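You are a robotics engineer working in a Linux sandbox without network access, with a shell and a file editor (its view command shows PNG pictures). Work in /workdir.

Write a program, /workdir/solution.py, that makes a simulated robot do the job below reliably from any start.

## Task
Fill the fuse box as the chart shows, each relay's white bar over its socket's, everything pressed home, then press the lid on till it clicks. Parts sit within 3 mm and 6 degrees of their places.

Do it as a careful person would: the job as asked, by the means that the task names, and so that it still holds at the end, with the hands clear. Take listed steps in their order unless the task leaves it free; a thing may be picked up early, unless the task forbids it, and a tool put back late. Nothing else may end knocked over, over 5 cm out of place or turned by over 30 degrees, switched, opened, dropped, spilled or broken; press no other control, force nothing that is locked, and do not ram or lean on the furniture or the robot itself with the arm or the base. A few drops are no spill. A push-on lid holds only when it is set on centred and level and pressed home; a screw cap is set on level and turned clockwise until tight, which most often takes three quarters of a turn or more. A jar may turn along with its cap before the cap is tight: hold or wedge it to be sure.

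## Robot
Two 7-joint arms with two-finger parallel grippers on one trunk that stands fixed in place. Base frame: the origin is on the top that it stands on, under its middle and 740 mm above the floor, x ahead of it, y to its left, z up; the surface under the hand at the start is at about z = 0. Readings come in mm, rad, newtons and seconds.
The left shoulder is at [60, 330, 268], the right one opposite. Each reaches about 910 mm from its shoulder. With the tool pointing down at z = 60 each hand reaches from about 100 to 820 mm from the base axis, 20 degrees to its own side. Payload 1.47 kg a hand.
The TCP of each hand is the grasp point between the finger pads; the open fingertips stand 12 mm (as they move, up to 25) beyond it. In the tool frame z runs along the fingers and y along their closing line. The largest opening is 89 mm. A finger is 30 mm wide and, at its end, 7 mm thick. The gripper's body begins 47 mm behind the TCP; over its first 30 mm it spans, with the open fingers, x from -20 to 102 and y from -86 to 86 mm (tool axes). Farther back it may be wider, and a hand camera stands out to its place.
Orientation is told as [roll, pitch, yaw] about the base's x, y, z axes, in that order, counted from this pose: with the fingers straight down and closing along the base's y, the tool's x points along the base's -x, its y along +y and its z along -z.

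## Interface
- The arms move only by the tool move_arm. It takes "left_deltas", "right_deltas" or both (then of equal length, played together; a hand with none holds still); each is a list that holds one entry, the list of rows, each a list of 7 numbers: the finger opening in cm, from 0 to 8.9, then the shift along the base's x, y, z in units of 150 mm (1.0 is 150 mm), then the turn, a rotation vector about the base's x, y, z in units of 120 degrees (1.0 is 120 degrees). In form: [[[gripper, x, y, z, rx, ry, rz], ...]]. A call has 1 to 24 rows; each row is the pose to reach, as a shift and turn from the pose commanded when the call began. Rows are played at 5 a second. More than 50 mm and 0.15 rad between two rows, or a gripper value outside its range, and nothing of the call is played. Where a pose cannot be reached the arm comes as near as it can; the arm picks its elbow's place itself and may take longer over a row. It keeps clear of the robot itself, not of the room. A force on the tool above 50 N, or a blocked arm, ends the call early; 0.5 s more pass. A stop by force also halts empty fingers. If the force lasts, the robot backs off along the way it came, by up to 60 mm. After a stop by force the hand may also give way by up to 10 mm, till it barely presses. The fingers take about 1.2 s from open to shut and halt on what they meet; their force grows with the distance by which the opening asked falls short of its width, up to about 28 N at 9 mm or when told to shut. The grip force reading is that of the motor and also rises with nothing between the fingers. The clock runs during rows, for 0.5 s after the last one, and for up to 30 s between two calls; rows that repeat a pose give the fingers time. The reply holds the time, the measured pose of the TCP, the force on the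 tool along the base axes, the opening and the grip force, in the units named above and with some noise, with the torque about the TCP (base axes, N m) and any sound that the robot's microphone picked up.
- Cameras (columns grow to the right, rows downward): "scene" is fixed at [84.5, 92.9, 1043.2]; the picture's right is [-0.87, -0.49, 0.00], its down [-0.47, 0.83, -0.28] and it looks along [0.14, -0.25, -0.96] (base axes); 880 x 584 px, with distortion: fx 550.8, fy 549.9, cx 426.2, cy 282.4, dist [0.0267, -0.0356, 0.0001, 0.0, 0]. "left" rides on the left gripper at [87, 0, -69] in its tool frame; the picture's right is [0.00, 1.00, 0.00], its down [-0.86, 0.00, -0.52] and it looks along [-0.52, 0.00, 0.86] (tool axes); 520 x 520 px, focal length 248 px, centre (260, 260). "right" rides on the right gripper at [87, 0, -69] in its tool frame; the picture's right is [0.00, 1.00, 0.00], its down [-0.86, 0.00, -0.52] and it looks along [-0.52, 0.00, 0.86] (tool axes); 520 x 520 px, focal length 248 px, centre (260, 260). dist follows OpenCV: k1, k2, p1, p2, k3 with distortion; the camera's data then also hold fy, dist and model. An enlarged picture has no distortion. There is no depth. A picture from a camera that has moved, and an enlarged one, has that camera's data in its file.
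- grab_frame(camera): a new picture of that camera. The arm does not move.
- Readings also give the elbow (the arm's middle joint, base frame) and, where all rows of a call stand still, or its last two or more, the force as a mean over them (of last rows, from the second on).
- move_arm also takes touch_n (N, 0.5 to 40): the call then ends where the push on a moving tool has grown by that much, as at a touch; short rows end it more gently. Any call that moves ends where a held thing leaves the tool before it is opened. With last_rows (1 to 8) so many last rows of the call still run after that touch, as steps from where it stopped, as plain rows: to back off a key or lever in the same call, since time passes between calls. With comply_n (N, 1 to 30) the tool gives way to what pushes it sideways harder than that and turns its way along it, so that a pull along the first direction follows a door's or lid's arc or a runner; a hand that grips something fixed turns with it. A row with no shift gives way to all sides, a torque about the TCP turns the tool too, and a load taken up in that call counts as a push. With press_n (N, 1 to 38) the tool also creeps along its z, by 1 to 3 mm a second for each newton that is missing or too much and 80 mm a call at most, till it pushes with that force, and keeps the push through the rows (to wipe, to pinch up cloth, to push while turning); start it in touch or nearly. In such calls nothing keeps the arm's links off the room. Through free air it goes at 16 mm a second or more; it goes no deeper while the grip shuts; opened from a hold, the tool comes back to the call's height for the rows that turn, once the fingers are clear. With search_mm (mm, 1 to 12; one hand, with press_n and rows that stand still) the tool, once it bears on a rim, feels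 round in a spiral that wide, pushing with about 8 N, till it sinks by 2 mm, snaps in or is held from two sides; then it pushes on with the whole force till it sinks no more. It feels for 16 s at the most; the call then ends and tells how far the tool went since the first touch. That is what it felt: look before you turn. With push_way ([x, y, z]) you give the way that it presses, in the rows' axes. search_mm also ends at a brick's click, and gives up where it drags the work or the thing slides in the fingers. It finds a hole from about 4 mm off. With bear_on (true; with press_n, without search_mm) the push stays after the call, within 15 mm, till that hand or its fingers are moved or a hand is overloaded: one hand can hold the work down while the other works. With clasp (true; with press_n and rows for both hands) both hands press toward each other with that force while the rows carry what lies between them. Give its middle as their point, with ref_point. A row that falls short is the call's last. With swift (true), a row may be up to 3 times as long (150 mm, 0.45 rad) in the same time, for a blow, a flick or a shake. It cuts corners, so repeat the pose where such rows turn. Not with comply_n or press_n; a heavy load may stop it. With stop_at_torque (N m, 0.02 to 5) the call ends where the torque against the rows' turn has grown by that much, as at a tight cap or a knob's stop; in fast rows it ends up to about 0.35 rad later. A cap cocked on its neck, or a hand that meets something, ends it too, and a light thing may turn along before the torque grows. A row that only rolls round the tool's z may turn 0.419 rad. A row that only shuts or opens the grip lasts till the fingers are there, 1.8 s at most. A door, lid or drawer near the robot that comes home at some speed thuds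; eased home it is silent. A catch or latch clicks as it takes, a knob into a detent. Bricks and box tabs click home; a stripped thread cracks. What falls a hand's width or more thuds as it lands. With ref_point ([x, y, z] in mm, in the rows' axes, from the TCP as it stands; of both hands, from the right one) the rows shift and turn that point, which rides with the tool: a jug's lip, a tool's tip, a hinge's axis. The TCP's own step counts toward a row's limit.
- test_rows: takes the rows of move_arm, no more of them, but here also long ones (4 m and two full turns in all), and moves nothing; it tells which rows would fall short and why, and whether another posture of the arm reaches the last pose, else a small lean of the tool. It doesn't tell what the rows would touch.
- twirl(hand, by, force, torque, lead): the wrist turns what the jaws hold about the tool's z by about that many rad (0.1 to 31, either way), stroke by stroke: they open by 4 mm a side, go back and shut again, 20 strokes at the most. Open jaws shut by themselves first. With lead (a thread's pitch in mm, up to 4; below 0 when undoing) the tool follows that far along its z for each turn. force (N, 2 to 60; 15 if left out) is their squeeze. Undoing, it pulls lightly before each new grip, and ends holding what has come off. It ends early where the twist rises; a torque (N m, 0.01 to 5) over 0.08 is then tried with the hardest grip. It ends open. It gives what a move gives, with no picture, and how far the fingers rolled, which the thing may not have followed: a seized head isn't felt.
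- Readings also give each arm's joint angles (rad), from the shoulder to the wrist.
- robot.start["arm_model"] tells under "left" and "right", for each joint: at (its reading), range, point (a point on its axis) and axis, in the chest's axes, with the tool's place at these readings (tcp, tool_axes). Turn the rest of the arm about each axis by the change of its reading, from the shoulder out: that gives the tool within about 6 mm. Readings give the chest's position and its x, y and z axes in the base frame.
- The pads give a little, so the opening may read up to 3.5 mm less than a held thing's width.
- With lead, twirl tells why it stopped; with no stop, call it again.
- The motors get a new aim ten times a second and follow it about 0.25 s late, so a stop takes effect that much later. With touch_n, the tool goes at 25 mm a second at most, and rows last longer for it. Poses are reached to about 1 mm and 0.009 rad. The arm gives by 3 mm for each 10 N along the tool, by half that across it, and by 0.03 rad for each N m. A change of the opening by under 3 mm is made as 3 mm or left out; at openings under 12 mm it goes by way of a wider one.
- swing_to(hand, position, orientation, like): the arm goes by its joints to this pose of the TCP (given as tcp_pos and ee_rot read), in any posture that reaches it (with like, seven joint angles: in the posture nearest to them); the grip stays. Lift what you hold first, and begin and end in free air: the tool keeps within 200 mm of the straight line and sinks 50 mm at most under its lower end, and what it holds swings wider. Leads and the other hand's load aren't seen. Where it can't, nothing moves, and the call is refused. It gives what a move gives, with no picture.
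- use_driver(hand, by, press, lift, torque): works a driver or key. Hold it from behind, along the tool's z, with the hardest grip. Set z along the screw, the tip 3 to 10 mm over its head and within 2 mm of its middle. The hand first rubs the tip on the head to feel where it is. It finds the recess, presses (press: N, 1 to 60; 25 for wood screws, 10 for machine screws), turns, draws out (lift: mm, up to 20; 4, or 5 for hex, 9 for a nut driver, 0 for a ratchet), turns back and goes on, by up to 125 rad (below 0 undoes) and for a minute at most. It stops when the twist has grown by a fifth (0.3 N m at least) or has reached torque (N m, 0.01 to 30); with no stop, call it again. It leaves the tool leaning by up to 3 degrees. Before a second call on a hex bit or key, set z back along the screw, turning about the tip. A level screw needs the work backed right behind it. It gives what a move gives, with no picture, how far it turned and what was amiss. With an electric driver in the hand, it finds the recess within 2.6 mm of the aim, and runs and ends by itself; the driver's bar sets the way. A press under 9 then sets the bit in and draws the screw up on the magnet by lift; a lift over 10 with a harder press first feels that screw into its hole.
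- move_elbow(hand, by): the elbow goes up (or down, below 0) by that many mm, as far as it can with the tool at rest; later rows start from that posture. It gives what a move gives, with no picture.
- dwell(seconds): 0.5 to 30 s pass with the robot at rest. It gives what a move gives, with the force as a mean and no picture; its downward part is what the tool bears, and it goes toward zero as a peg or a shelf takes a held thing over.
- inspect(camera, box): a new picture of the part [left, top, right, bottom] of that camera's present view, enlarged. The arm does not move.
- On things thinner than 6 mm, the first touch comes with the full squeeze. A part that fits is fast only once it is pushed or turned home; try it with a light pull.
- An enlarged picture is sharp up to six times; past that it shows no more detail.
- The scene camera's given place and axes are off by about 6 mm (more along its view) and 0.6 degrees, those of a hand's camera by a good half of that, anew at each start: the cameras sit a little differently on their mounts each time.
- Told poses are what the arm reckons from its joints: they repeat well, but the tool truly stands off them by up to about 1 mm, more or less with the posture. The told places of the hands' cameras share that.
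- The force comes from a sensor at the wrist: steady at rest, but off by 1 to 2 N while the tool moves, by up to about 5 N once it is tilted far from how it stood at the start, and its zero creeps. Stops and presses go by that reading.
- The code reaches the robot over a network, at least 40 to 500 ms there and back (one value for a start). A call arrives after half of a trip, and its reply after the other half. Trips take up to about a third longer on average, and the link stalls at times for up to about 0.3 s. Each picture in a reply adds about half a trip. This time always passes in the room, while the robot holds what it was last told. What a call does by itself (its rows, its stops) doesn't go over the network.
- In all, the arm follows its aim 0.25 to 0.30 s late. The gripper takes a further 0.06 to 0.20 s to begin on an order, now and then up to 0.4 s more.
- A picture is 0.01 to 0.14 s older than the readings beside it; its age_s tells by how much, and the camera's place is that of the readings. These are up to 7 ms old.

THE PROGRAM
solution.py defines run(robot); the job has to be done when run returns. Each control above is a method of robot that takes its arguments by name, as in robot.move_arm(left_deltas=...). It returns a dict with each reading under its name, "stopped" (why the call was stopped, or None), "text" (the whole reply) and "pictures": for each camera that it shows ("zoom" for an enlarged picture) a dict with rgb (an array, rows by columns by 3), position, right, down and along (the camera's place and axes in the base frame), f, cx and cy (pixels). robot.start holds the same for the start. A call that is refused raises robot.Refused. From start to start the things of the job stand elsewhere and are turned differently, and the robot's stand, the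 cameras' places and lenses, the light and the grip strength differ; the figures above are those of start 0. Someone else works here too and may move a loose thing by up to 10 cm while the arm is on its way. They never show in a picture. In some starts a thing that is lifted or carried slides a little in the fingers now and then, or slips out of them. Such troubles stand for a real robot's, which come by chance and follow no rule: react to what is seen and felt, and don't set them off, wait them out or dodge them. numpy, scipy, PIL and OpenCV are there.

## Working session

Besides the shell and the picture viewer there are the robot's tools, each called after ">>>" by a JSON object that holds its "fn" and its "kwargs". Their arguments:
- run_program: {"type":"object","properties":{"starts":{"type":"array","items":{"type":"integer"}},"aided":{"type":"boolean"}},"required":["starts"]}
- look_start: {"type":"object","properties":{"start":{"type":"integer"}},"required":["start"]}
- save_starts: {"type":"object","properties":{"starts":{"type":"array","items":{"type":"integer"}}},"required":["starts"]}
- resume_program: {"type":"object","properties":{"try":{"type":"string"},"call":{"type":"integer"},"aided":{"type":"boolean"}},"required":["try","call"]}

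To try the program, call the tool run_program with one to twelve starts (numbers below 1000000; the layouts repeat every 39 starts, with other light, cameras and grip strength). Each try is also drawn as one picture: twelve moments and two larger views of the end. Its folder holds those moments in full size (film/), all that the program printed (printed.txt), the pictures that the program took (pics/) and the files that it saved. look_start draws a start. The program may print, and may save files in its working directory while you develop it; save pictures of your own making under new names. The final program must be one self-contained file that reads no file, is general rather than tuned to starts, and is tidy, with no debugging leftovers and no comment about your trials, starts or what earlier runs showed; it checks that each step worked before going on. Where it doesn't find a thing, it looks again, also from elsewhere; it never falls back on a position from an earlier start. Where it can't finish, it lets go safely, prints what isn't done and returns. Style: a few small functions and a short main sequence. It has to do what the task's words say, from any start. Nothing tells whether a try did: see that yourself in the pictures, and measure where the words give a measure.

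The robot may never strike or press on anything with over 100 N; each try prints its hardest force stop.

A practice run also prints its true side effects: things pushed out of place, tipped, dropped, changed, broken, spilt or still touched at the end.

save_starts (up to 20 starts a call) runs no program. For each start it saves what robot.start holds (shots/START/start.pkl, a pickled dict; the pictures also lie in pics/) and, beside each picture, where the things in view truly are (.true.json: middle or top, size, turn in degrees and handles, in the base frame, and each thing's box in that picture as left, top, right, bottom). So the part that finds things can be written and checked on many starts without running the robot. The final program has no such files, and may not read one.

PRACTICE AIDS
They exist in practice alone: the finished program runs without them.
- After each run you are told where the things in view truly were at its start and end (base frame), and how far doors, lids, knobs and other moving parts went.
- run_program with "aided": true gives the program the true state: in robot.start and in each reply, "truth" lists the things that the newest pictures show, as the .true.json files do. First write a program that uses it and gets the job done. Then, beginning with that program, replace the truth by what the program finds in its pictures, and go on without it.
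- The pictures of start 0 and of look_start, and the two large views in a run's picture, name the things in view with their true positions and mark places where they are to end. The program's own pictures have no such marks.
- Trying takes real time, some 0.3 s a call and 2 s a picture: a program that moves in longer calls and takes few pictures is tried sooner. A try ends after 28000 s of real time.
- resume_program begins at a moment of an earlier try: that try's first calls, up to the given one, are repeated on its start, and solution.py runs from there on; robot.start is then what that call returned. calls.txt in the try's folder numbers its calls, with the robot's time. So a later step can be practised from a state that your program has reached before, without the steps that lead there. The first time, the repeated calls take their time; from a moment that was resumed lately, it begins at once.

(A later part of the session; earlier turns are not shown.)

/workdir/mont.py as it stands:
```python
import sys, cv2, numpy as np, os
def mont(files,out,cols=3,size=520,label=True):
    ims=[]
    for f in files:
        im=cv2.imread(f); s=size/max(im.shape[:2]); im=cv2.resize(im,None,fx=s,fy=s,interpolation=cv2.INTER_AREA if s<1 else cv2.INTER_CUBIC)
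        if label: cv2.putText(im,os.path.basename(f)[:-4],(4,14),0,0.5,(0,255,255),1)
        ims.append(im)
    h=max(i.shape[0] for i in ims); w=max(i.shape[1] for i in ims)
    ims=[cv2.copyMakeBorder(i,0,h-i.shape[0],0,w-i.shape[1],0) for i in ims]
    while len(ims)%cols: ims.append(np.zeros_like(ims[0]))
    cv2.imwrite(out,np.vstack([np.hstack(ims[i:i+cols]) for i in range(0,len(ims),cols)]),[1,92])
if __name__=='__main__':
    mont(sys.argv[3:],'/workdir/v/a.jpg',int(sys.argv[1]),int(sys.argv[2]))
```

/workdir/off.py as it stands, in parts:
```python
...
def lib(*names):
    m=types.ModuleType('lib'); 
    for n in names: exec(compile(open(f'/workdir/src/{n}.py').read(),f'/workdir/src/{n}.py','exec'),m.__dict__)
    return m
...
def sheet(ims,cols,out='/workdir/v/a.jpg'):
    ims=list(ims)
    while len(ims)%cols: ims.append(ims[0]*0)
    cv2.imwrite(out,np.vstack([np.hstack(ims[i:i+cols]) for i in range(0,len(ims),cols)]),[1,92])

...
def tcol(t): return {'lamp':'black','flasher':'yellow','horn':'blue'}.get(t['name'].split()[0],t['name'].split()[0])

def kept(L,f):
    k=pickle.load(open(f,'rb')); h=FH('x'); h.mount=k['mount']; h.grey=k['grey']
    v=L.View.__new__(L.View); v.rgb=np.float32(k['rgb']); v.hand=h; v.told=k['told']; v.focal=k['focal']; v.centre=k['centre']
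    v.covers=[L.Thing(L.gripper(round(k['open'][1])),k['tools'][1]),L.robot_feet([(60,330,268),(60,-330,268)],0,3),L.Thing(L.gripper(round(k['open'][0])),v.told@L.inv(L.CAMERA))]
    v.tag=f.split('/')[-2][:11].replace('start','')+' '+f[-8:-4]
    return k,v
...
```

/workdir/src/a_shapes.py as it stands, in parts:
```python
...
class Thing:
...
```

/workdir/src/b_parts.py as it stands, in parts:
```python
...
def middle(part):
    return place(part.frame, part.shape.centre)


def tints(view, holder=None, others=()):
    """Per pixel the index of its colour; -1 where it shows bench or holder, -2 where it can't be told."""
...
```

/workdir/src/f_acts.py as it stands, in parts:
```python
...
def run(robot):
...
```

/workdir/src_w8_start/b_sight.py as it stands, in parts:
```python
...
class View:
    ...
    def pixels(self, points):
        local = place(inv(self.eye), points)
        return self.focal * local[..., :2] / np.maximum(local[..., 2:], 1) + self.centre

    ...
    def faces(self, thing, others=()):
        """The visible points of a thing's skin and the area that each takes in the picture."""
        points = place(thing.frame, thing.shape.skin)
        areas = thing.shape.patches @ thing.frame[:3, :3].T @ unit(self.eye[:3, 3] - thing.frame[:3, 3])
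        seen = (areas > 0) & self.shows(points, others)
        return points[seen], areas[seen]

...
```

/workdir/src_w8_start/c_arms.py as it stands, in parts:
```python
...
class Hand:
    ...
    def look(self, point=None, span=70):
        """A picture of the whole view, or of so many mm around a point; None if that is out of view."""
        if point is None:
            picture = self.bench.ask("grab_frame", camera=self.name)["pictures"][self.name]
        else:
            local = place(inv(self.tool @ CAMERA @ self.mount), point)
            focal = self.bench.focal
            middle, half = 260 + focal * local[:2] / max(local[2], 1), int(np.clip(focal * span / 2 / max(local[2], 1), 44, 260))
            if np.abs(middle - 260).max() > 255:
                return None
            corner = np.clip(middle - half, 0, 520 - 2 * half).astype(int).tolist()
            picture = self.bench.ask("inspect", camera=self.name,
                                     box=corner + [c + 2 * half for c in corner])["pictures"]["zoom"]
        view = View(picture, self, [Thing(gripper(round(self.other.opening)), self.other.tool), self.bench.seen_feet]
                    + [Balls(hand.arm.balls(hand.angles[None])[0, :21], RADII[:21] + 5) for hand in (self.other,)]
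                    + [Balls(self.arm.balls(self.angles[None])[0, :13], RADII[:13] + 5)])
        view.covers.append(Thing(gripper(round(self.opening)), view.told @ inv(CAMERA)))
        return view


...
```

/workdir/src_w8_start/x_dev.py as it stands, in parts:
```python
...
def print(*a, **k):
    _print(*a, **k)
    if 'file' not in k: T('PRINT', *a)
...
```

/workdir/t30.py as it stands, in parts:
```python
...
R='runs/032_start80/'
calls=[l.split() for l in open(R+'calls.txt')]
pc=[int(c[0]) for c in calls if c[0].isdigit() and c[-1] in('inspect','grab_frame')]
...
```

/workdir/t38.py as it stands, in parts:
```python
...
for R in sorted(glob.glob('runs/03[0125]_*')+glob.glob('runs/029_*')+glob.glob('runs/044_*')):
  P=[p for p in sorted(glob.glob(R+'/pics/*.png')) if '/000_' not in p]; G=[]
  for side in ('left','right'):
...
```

>>> {"fn": "run_program", "kwargs": {"starts": [139,17,1], "aided": true}}

```text
start 139: the program ran to its end; ended at 996 s after 498 calls; force stops 0; side effects: none; picture: runs/045_start139/film.png
truly, at the start (base frame, mm): yellow blade fuse middle [120.0, 38.0, 4.0], turned -162.0 degrees; red blade fuse middle [395.0, -110.0, 4.0], turned -175.0 degrees; green blade fuse middle [229.0, 167.0, 4.0], turned 114.0 degrees; blue blade fuse middle [360.0, 80.0, 4.0], turned 2.0 degrees; orange blade fuse middle [142.0, -66.0, 4.0], turned 144.0 degrees; green blade fuse middle [169.0, 4.0, 4.0], turned 66.0 degrees; white blade fuse middle [376.0, 146.0, 4.0], turned 102.0 degrees; lamp relay middle [183.0, -281.0, 19.0], turned -126.0 degrees; flasher relay middle [429.0, 40.0, 19.0], turned -48.0 degrees; lamp relay middle [377.0, -198.0, 14.0], turned 77.0 degrees; horn relay middle [157.0, -207.0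, 19.0], turned 2.0 degrees; fuse box lid middle [181.0, -489.0, 39.0], turned -17.0 degrees; fuse chart middle [560.0, -313.0, 133.0], turned -97.0 degrees; black wire spool middle [715.0, 90.0, 35.0], turned 90.0 degrees
truly, at the end (base frame, mm): yellow blade fuse middle [245.0, -159.0, 50.0], turned 90.0 degrees; red blade fuse middle [245.0, -186.0, 50.0], turned -90.0 degrees; green blade fuse middle [245.0, -294.0, 50.0], turned 90.0 degrees; blue blade fuse middle [245.0, -240.0, 50.0], turned 90.0 degrees; orange blade fuse middle [245.0, -267.0, 50.0], turned 90.0 degrees; green blade fuse middle [245.0, -213.0, 50.0], turned 90.0 degrees; white blade fuse middle [245.0, -321.0, 50.0], turned 90.0 degrees; lamp relay middle [307.0, -264.0, 54.0], turned -90.0 degrees; flasher relay middle [307.0, -214.0, 54.0], turned -90.0 degrees; lamp relay middle [307.0, -165.0, 53.0], turned -90.0 degrees; horn relay middle [307.0, -314.0, 54.0], turned -90.0 degrees; fuse box lid middle [272.0, -240.0, 61.0], turned -90.0 degrees; notebook middle [660.0, 680.0, 7.0], turned -102.0 degrees; torch middle [700.0, -760.0, 22.0], turned -40.0 degrees; insulating tape middle [710.0, -600.0, 10.0], turned -90.0 degrees
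Setback: the fingers got no proper hold of the blue relay
The box is filled and closed.
chart moved [0. 0. 0.] 0.0 seen at start
real 1322 cpu 162

start 17: the program ran to its end; ended at 2146 s after 1046 calls; force stops 0; side effects: none; picture: runs/045_start17/film.png
truly, at the start (base frame, mm): yellow blade fuse middle [407.0, 143.0, 4.0], turned 96.0 degrees; red blade fuse middle [363.0, 246.0, 4.0], turned -1.0 degrees; blue blade fuse middle [392.0, -63.0, 4.0], turned 153.0 degrees; orange blade fuse middle [133.0, 36.0, 4.0], turned 19.0 degrees; green blade fuse middle [188.0, 176.0, 4.0], turned 106.0 degrees; white blade fuse middle [81.0, 103.0, 4.0], turned 96.0 degrees; lamp relay middle [142.0, 91.0, 19.0], turned 75.0 degrees; flasher relay middle [398.0, 72.0, 19.0], turned -93.0 degrees; lamp relay middle [154.0, 252.0, 19.0], turned 7.0 degrees; fuse box lid middle [173.0, -157.0, 39.0], turned 148.0 degrees; fuse chart middle [595.0, 83.0, 133.0], turned -79.0 degrees; black wire spool middle [715.0, 390.0, 35.0], turned 90.0 degrees; yellow wire spool middle [735.0, 500.0, 35.0], turned 90.0 degrees; red wire spool middle [720.0, 610.0, 35.0], turned 90.0 degrees
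truly, at the end (base frame, mm): yellow blade fuse middle [245.0, 141.0, 50.0], turned -90.0 degrees; red blade fuse middle [245.0, 114.0, 50.0], turned 90.0 degrees; green blade fuse middle [245.0, 87.0, 50.0], turned -90.0 degrees; blue blade fuse middle [245.0, 60.0, 50.0], turned 90.0 degrees; orange blade fuse middle [245.0, 33.0, 50.0], turned 90.0 degrees; green blade fuse middle [245.0, 6.0, 50.0], turned 90.0 degrees; white blade fuse middle [245.0, -21.0, 50.0], turned -90.0 degrees; lamp relay middle [307.0, 35.0, 54.0], turned -90.0 degrees; flasher relay middle [307.0, 85.0, 54.0], turned -90.0 degrees; lamp relay middle [307.0, 134.0, 54.0], turned -90.0 degrees; horn relay middle [307.0, -15.0, 53.0], turned -90.0 degrees; fuse box lid middle [272.0, 60.0, 61.0], turned -90.0 degrees; red wire spool middle [720.0, 610.0, 35.0], turned 90.0 degrees
Setback: the yellow fuse can't be lined up with a socket
Setback: the yellow fuse can't be lined up with a socket
Setback: the yellow fuse can't be lined up with a socket
Setback: the yellow fuse can't be lined up with a socket
Setback: a part is not to be found
Setback: a part is not to be found
The box is filled and closed.
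chart moved [0. 0. 0.] 0.0 seen at start
real 3207 cpu 967

start 1: the program ran to its end; ended at 935 s after 467 calls; force stops 0; side effects: none; picture: runs/045_start1/film.png
truly, at the start (base frame, mm): yellow blade fuse middle [411.0, -344.0, 4.0], turned 154.0 degrees; red blade fuse middle [172.0, 152.0, 4.0], turned -130.0 degrees; green blade fuse middle [149.0, -184.0, 4.0], turned 21.0 degrees; blue blade fuse middle [141.0, -36.0, 4.0], turned -85.0 degrees; orange blade fuse middle [433.0, 86.0, 4.0], turned -19.0 degrees; green blade fuse middle [85.0, -39.0, 4.0], turned -151.0 degrees; white blade fuse middle [381.0, 93.0, 4.0], turned -149.0 degrees; lamp relay middle [422.0, -44.0, 19.0], turned -54.0 degrees; flasher relay middle [398.0, -127.0, 14.0], turned -27.0 degrees; lamp relay middle [73.0, -140.0, 19.0], turned -118.0 degrees; horn relay middle [82.0, 70.0, 19.0], turned 67.0 degrees; fuse box lid middle [235.0, -547.0, 39.0], turned -60.0 degrees; fuse chart middle [621.0, -298.0, 133.0], turned -108.0 degrees; black wire spool middle [715.0, 90.0, 35.0], turned 90.0 degrees; insulating tape middle [710.0, -600.0, 10.0], turned -90.0 degrees
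truly, at the end (base frame, mm): yellow blade fuse middle [245.0, -159.0, 50.0], turned 90.0 degrees; red blade fuse middle [245.0, -186.0, 50.0], turned 90.0 degrees; green blade fuse middle [245.0, -294.0, 50.0], turned -90.0 degrees; blue blade fuse middle [245.0, -240.0, 50.0], turned -90.0 degrees; orange blade fuse middle [245.0, -267.0, 50.0], turned 90.0 degrees; green blade fuse middle [245.0, -213.0, 50.0], turned 90.0 degrees; white blade fuse middle [245.0, -321.0, 50.0], turned 90.0 degrees; lamp relay middle [307.0, -165.0, 53.0], turned -90.0 degrees; flasher relay middle [307.0, -215.0, 53.0], turned -90.0 degrees; lamp relay middle [307.0, -264.0, 54.0], turned -90.0 degrees; horn relay middle [306.0, -315.0, 54.0], turned -90.0 degrees; fuse box lid middle [272.0, -240.0, 61.0], turned -90.0 degrees; notebook middle [660.0, 680.0, 7.0], turned -102.0 degrees; torch middle [700.0, -760.0, 22.0], turned -40.0 degrees; insulating tape middle [710.0, -600.0, 10.0], turned -90.0 degrees
The box is filled and closed.
chart moved [0. 0. 0.] 0.0 seen at start
real 1343 cpu 265
```

```bash
cd /workdir; grep -n "PRINT\|plan\|in hand" runs/045_start17/trace.txt | cut -c1-170 | sed -n 20,100p
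```

```text
88:[199 404s] plan the yellow fuse pass left [407.9 130.   26.5] [95.4 -3.  -0. ]  open 42 w 29.1 cost 2.2 0.1s
93:[210 425s]   in hand left [-8.9 -0.3 22.7] change [-2.5 -1.5 -0.7  0.2 -0.4 -0.4] 0.77 vs yellow blade fuse [-0.2  0.4  0.8] tilt 45
96:[220 443s]   in hand right [-0.8  0.  35.2] change [-1.   0.2  1.1  0.2 -0.1  0.2] 0.79 vs yellow blade fuse [-0.4 -0.4 -0.3] tilt 1
100:[227 456s] plan the red fuse pass right [350.4 246.5  26.5] [-1.4 -3.   0. ]  open 42 w 29.1 cost 3.0 0.2s
102:[230 460s] plan the red fuse pass right [349.4 246.5  26.5] [-1. -3.  0.]  open 42 w 29.1 cost 2.1 0.1s
108:[243 484s]   in hand right [-7.4  0.1 22.1] change [-0.9  0.5 -1.   0.3 -0.7  0.1] 0.80 vs red blade fuse [-0.5 -0.   1. ] tilt 45
111:[253 503s]   in hand left [-1.3  0.5 36.7] change [-0.8  0.3  1.  -0.1  0.5  0.1] 0.81 vs red blade fuse [-0.1 -0.4 -0.2] tilt 1
115:[260 514s] plan the white fuse pass left [82.2 90.6 26.5] [95.5 -3.   0. ]  open 42 w 29.1 cost 6.3 0.2s
117:[263 518s] plan the white fuse pass left [81.  89.8 26.5] [95.7 -3.   0. ]  open 42 w 29.1 cost 7.3 0.1s
122:[274 537s]   in hand left [-8.9 -0.6 22.1] change [-1.4 -1.4 -1.5 -0.2 -0.6  0.1] 0.73 vs white blade fuse [-0.4  0.3  1. ] tilt 45
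125:[287 559s]   in hand right [-0.6 -0.3 34. ] change [-0.3  0.   0.2  0.6  0.3  0.3] 0.76 vs white blade fuse [-0.9  0.4  0.7] tilt 1
129:[294 571s] plan the green fuse drag right [186.9 181.2  33.8] [-150.   -0.    0.] [-69. -40.] open 0 w 0.0 cost 12.1 1.2s
131:[297 576s] plan the green fuse drag right [186.3 181.4  33.8] [-150.   -0.    0.] [-69. -40.] open 0 w 0.0 cost 11.4 0.6s
139:[308 604s] plan the green fuse pass right [123.8 123.3  26.5] [106.2  -3.    0. ]  open 42 w 29.1 cost 2.4 0.1s
141:[311 609s] plan the green fuse pass right [123.8 123.   26.5] [106.9  -3.    0. ]  open 42 w 29.1 cost 2.2 0.1s
146:[323 630s]   in hand right [-7.  -0.1 22.7] change [-0.8 -0.2 -0.7  0.2 -0.7  0.1] 0.77 vs green blade fuse [0.  0.  0.3] tilt 46
149:[333 649s]   in hand left [ 0.3  0.2 36.3] change [-0.7  0.1  0.6 -0.2  0.5 -0.1] 0.80 vs green blade fuse [ 0.2 -0.1 -0.7] tilt 1
153:[340 661s] plan the orange fuse drag right [138.8  37.7  33.8] [-30.   0.  -0.] [-27. 100.] open 0 w 0.0 cost 12.8 2.4s
155:[349 676s] plan the orange fuse drag right [137.8  37.9  33.8] [-30.   0.  -0.] [-27. 100.] open 0 w 0.0 cost 11.7 0.5s
163:[360 708s] plan the orange fuse pass right [ 93.2 130.8  26.5] [19.7 -3.  -0. ]  open 42 w 29.1 cost 3.1 0.1s
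165:[363 712s] plan the orange fuse pass right [ 93.5 131.2  26.5] [19.4 -3.   0. ]  open 42 w 29.1 cost 2.3 0.1s
170:[375 735s]   in hand right [-7.9 -0.  23.1] change [-1.3  0.6 -0.7  0.2 -0.7  0.1] 0.77 vs orange blade fuse [-0.5  0.1  1.5] tilt 45
173:[380 743s] PRINT Setback: the yellow fuse can't be lined up with a socket
179:[397 769s] plan the orange fuse pass right [439.9  -5.7  26.5] [90.2 -3.  -0. ]  open 42 w 29.1 cost 5.3 0.1s
181:[400 784s] plan the orange fuse pass right [439.1  -6.1  26.5] [90. -3. -0.]  open 42 w 29.1 cost 7.7 0.1s
186:[412 804s]   in hand right [-7.7 -0.3 23.4] change [-0.7 -0.7 -0.8  0.2  0.6 -0.1] 0.75 vs orange blade fuse [-0.2 -0.9  0.5] tilt 45
189:[417 812s] PRINT Setback: the yellow fuse can't be lined up with a socket
282:[535 1055s] plan the orange fuse pass right [420.1 -77.4  26.5] [-90.5  -3.   -0. ]  open 42 w 29.1 cost 6.4 0.2s
284:[541 1089s] plan the orange fuse pass right [418.7 -76.8  26.5] [-89.9  -3.   -0. ]  open 42 w 29.1 cost 11.0 0.1s
289:[553 1111s]   in hand right [-7.9 -0.1 22.3] change [-0.  -0.4 -1.   0.  -0.6 -0.2] 0.75 vs orange blade fuse [ 0.4 -0.5  0.7] tilt 45
292:[558 1120s] PRINT Setback: the yellow fuse can't be lined up with a socket
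321:[599 1194s] plan the green fuse pass left [170.2 386.1  32.7] [-169.6    1.8   22.3]  open 42 w 29.1 cost 10.5 0.2s
323:[605 1213s] plan the green fuse drag left [156.6 378.5  33.3] [120.  -0.  33.] [ 31. 116.] open 0 w 0.0 cost 23.8 28.5s
325:[612 1254s] plan the green fuse drag left [160.1 378.   33.3] [120.  -0.  33.] [ 31. 116.] open 0 w 0.0 cost 16.1 0.6s
334:[624 1287s] plan the green fuse pass left [202.5 488.9  26.5] [-172.6   -3.    -0. ]  open 42 w 29.1 cost 5.3 0.1s
336:[627 1291s] plan the green fuse pass left [202.  488.8  26.5] [-172.9   -3.    -0. ]  open 42 w 29.1 cost 4.7 0.1s
341:[638 1309s]   in hand left [-7.7 -0.4 22.9] change [-0.8 -0.1 -0.8 -0.1 -0.3  0.1] 0.74 vs green blade fuse [-0.6  0.9  0.3] tilt 45
344:[648 1328s]   in hand right [-0.2 -0.4 35.1] change [-0.9 -0.4 -0.1  0.4  0.   0.4] 0.75 vs green blade fuse [ 0.   0.1 -0.4] tilt 1
348:[655 1340s] plan the orange fuse pass right [421.7  72.3  26.5] [91.4 -3.  -0. ]  open 42 w 29.1 cost 14.0 9.4s
350:[658 1354s] plan the orange fuse pass right [418.8  72.6  26.5] [90.5 -3.  -0. ]  open 42 w 29.1 cost 11.6 0.1s
355:[670 1374s]   in hand right [-8.3 -0.  23.5] change [-1.3 -0.  -0.5  0.  -0.6 -0.1] 0.78 vs orange blade fuse [-0.1 -0.1  0.7] tilt 46
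358:[675 1382s] PRINT Setback: the yellow fuse can't be lined up with a socket
470:[817 1638s] PRINT Setback: a part is not to be found
592:[961 1967s] PRINT Setback: a part is not to be found
599:[969 1980s] plan the orange fuse pass left [ 406.7 -120.7   37.7] [-90.1 -25.9  -5.6]  open 42 w 29.1 cost 4.1 0.1s
601:[972 2006s] plan the orange fuse pass right [ 404.5 -126.9   38.6] [-90.6  39.   -3.3]  open 42 w 29.1 cost 10.9 0.1s
603:[980 2032s] plan the orange fuse pass left [ 399.7 -163.7   26.5] [89.9 -3.   0. ]  open 42 w 29.1 cost 13.4 0.2s
605:[987 2045s] plan the orange fuse pass left [ 401.  -164.8   26.5] [89.8 -3.  -0. ]  open 42 w 29.1 cost 2.2 0.1s
611:[999 2067s]   in hand left [-8.4 -0.4 23.4] change [-1.3  0.5 -0.4  0.  -0.5 -0.2] 0.78 vs orange blade fuse [-0.4  0.3  0.6] tilt 45
614:[1009 2084s]   in hand right [-1.2 -0.2 34.9] change [-0.5 -0.1  0.5  0.3  1.3  0.3] 0.70 vs orange blade fuse [-0.2  0.3 -0.4] tilt 1
627:[1041 2146s] PRINT The box is filled and closed.
628:[1042 2146s] PRINT chart moved [0. 0. 0.] 0.0 seen at start
629:[1042 2146s] PRINT real 3207 cpu 967
```

```bash
cd /workdir; sed -n 355,470p runs/045_start17/trace.txt | cut -c1-150 | awk '/recognise/{ if ($0 ~ /vs/) print; else n++; next} {print}' | head -50; ls runs/045_start17/o03[67]* runs/045_start17/o06[7-9]* | tr '\n' ' '
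```

```text
[670 1374s]   in hand right [-8.3 -0.  23.5] change [-1.3 -0.  -0.5  0.  -0.6 -0.1] 0.78 vs orange blade fuse [-0.1 -0.1  0.7] tilt 46
[672 1376s]  move left {'touch_n': 8} [380.1  25.7 206.1] F [-0.6  0.4  0.1] open 40.8  []
[673 1379s]  grip left 29.2 27.9 [-0.1  0.1  0.4]
[675 1382s] PRINT Setback: the yellow fuse can't be lined up with a socket
[682 1396s]  move left {'touch_n': 3} [ 401.  -159.1   47.6] F [-0.1  0.1  0.8] open 29.2 the force on the tool changed by as much []
[689 1404s]   recognise the white fuse [273.3 -75.1  10. ] [ 31.8 -67.   54.7] merit 30 0.29 13.0s vs white blade fuse [ 28.4 -48.2 -41.3] tilt 0
[777 1552s]   recognise the white fuse [363.2  42.7  10.8] [144.6 -63.7 -51.9] merit 21 0.28 13.2s vs lamp relay [ 56.2  13.6 -44.9] tilt 1
[797 1598s]   recognise the white fuse [223.3 249.8  30.6] [-90.6  -0.   -0. ] merit 31 0.45 11.5s vs yellow blade fuse [-21.7 108.8 -25.5] tilt 0
[808 1638s]   recognise the white fuse [331.3 -39.7  18. ] [ 167.9   10.1 -113.2] merit 31 0.67 10.2s vs horn relay [ 25.1 -19.1 -32.6] tilt 1
[809 1638s]   recognise the white fuse [219.5  -0.1  41.8] [-178.3  -26.3   -6.9] merit 34 0.56 10.9s vs green blade fuse [-28.2  -5.5 -13.7] tilt 0
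[816 1638s]   recognise the white fuse [318.7 -58.7  24.8] [-79.3   6.6  12. ] merit 24 0.51 9.5s vs horn relay [ 12.8 -42.8 -34.1] tilt 1
[817 1638s] PRINT Setback: a part is not to be found
runs/045_start17/o0363_rec.jpg runs/045_start17/o0375_held.jpg runs/045_start17/o0670_held.jpg runs/045_start17/o0687_rec.jpg runs/045_start17/o0688_rec.jpg runs/045_start17/o0689_rec.jpg runs/045_start17/o0690_rec.jpg runs/045_start17/o0691_rec.jpg runs/045_start17/o0692_rec.jpg runs/045_start17/o0693_rec.jpg runs/045_start17/o0694_rec.jpg runs/045_start17/o0697_rec.jpg runs/045_start17/o0698_rec.jpg runs/045_start17/o0699_rec.jpg 
```

```bash
cd /workdir; R=runs/045_start17; awk '$1>682 && $1<820 && $NF=="grab_frame"{printf $1" "}' $R/calls.txt; python3 - <<'E'
import glob,subprocess
R='runs/045_start17/'
calls=[l.split() for l in open(R+'calls.txt')]
pc=[int(c[0]) for c in calls if c[0].isdigit() and c[-1] in('inspect','grab_frame')]
pics=[p for p in sorted(glob.glob(R+'pics/*.png')) if '000_' not in p]
print(len(pc),len(pics))
g=[pics[i] for i,c in enumerate(pc) if 682<c<820 and 'zoom' not in pics[i]]
print(g)
subprocess.run(['python3','mont.py','4','440',pics[pc.index(375)],pics[pc.index(670)],*g[:10]])
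E
```

```text
686 696 706 713 731 746 761 767 782 788 807 819 491 491
['runs/045_start17/pics/627_left.png', 'runs/045_start17/pics/635_left.png', 'runs/045_start17/pics/654_left.png', 'runs/045_start17/pics/749_left.png', 'runs/045_start17/pics/759_left.png', 'runs/045_start17/pics/769_left.png', 'runs/045_start17/pics/777_left.png', 'runs/045_start17/pics/795_left.png', 'runs/045_start17/pics/810_left.png', 'runs/045_start17/pics/826_left.png', 'runs/045_start17/pics/832_left.png']
```

View /workdir/v/a.jpg

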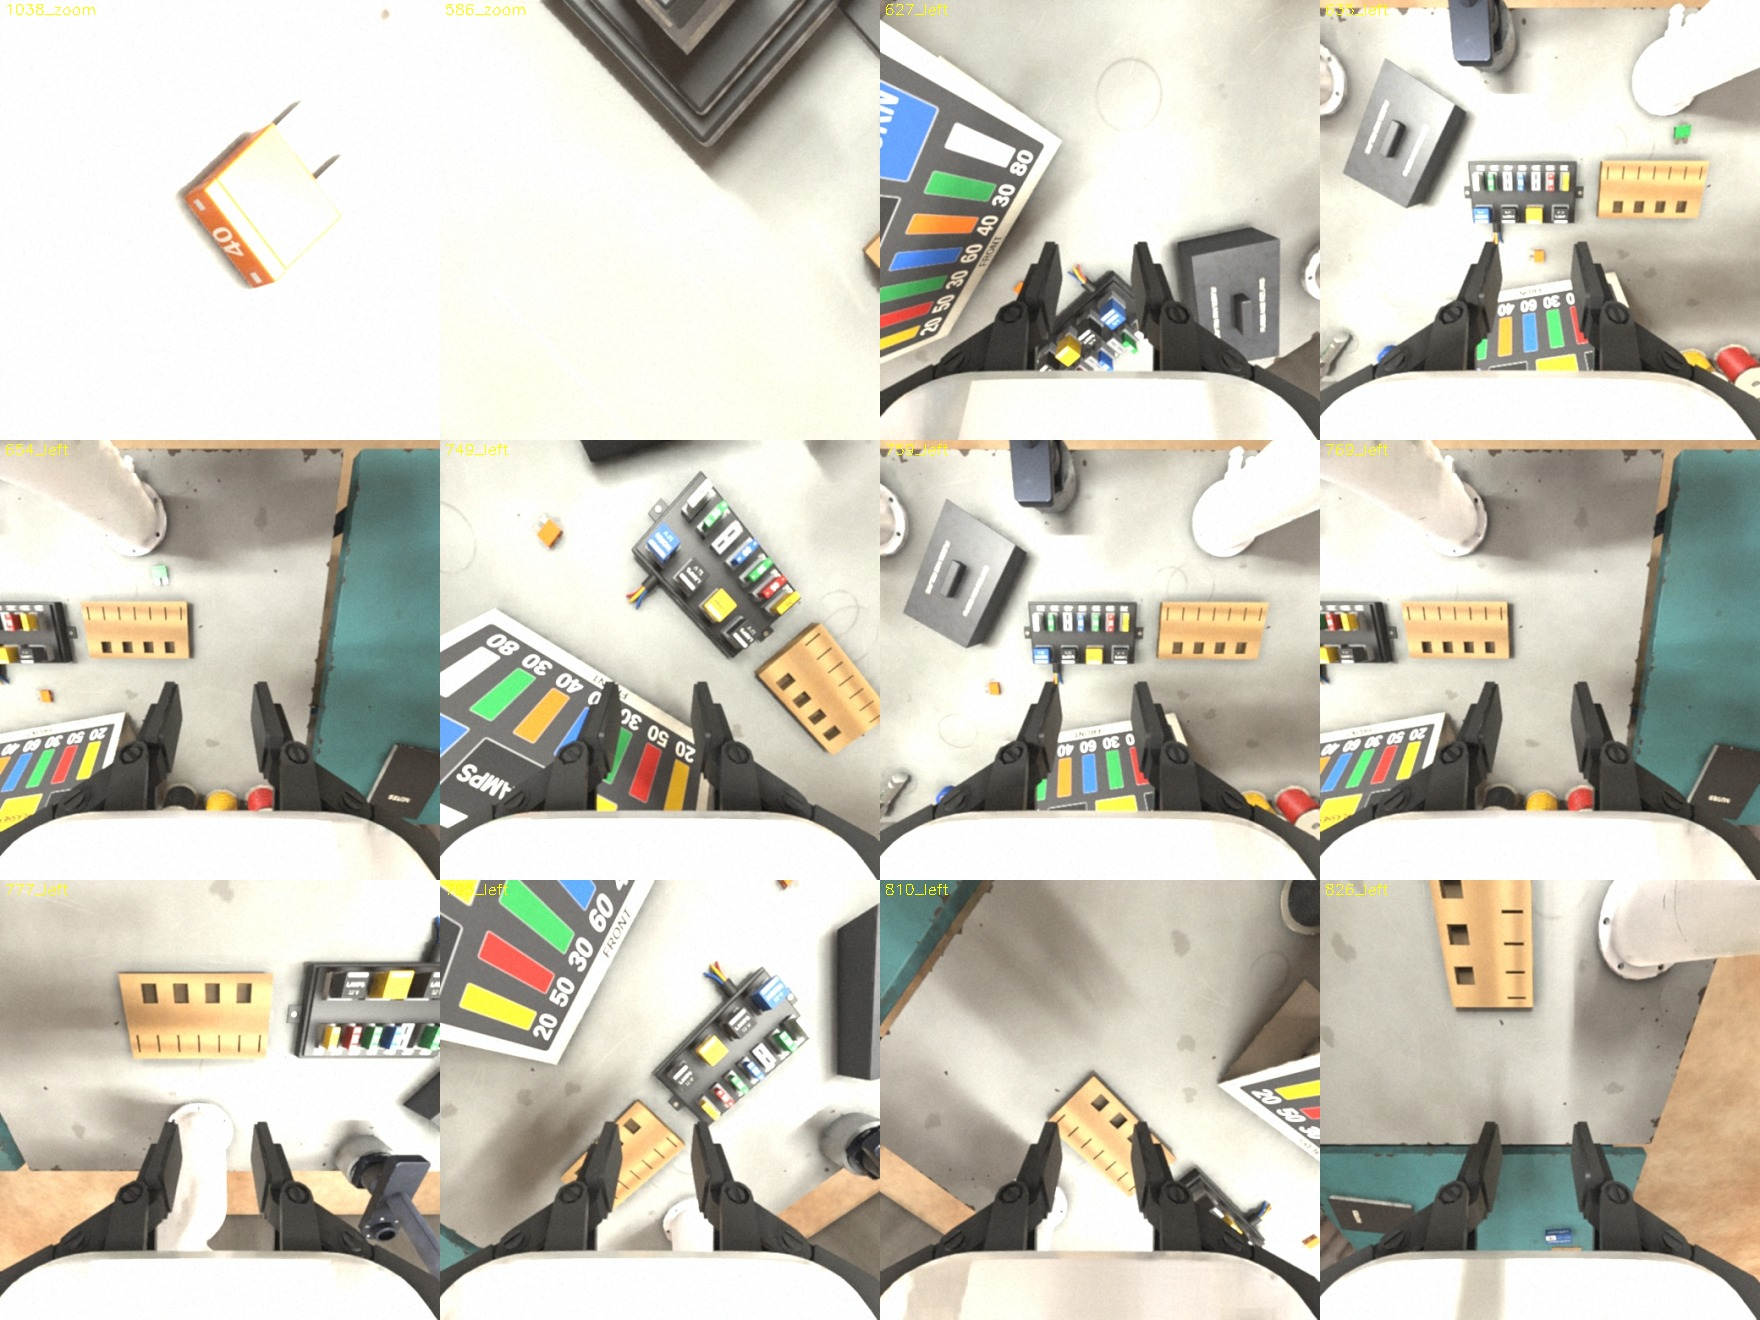

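```bash
cd /workdir; cat > t43.py <<'E'
from off import *
L=lib('a_shapes','b_sight','b_parts'); ims=[]
for f in sorted(glob.glob('runs/045_start17/k*.pkl')):
    k,v=kept(L,f)
    if 'held' not in k or not k['fuse']: continue
    part=L.Thing(L.FUSE,k['tools'][0 if k['own'] else 1]@k['held'])
    t=min(k['truth'],key=lambda t:np.linalg.norm(t['centre']-L.middle(part)))
    pts=v.faces(part)[0]; lab=L.tints(v); x,y=np.int32(v.pixels(pts).clip(0,519)).T
    ok=v.rgb[y,x].max(1)<=248
    if k['grey'].max()>200:
        print(f[-8:],tcol(t),len(pts),np.median(v.rgb[y,x],0),[int(np.sum(lab[y,x]==q)) for q in range(7)],'unclipped',ok.sum(),[int(np.sum(lab[y,x][ok]==q)) for q in range(7)],np.median(v.rgb[y,x][ok],0))
        if tcol(t) in('orange','yellow'): ims.append(np.uint8(cv2.resize(v.rgb[...,::-1],(300,300))))
sheet(ims,6)
E
python3 t43.py
```

```text
0179.pkl blue 41 [103. 170. 253.] [0, 0, 0, 0, 32, 8, 0] unclipped 14 [0, 0, 0, 0, 10, 3, 0] [139.  183.5 236.5]
0189.pkl blue 48 [ 60.5  88.  139. ] [0, 0, 0, 0, 39, 9, 0] unclipped 42 [0, 0, 0, 0, 39, 3, 0] [ 59.   86.5 125. ]
0243.pkl red 48 [255.  100.5  85. ] [39, 0, 0, 0, 0, 9, 0] unclipped 7 [7, 0, 0, 0, 0, 0, 0] [240.  84.  74.]
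0253.pkl red 48 [157.   59.5  53. ] [40, 0, 0, 0, 0, 8, 0] unclipped 42 [40, 0, 0, 0, 0, 2, 0] [141.5  57.5  51. ]
0323.pkl green 48 [ 99.5 240.  134. ] [0, 0, 0, 42, 0, 5, 0] unclipped 31 [0, 0, 0, 30, 0, 0, 0] [ 98. 235. 126.]
0333.pkl green 48 [ 66. 120.  69.] [0, 0, 0, 41, 0, 7, 0] unclipped 44 [0, 0, 0, 41, 0, 3, 0] [ 64.  110.5  68. ]
0375.pkl orange 48 [254.5 174.   62. ] [0, 20, 22, 0, 0, 6, 0] unclipped 4 [0, 3, 1, 0, 0, 0, 0] [231.5 147.5  84. ]
0412.pkl orange 43 [255. 189.  82.] [0, 2, 32, 0, 0, 8, 0] unclipped 8 [0, 1, 6, 0, 0, 0, 0] [246. 188.  96.]
0553.pkl orange 45 [255. 180.  79.] [0, 17, 22, 0, 0, 6, 0] unclipped 1 [0, 1, 0, 0, 0, 0, 0] [118.  68.  38.]
0670.pkl orange 48 [255.  188.5  66.5] [0, 4, 36, 0, 0, 7, 0] unclipped 7 [0, 3, 3, 0, 0, 0, 0] [245. 157.  82.]
```

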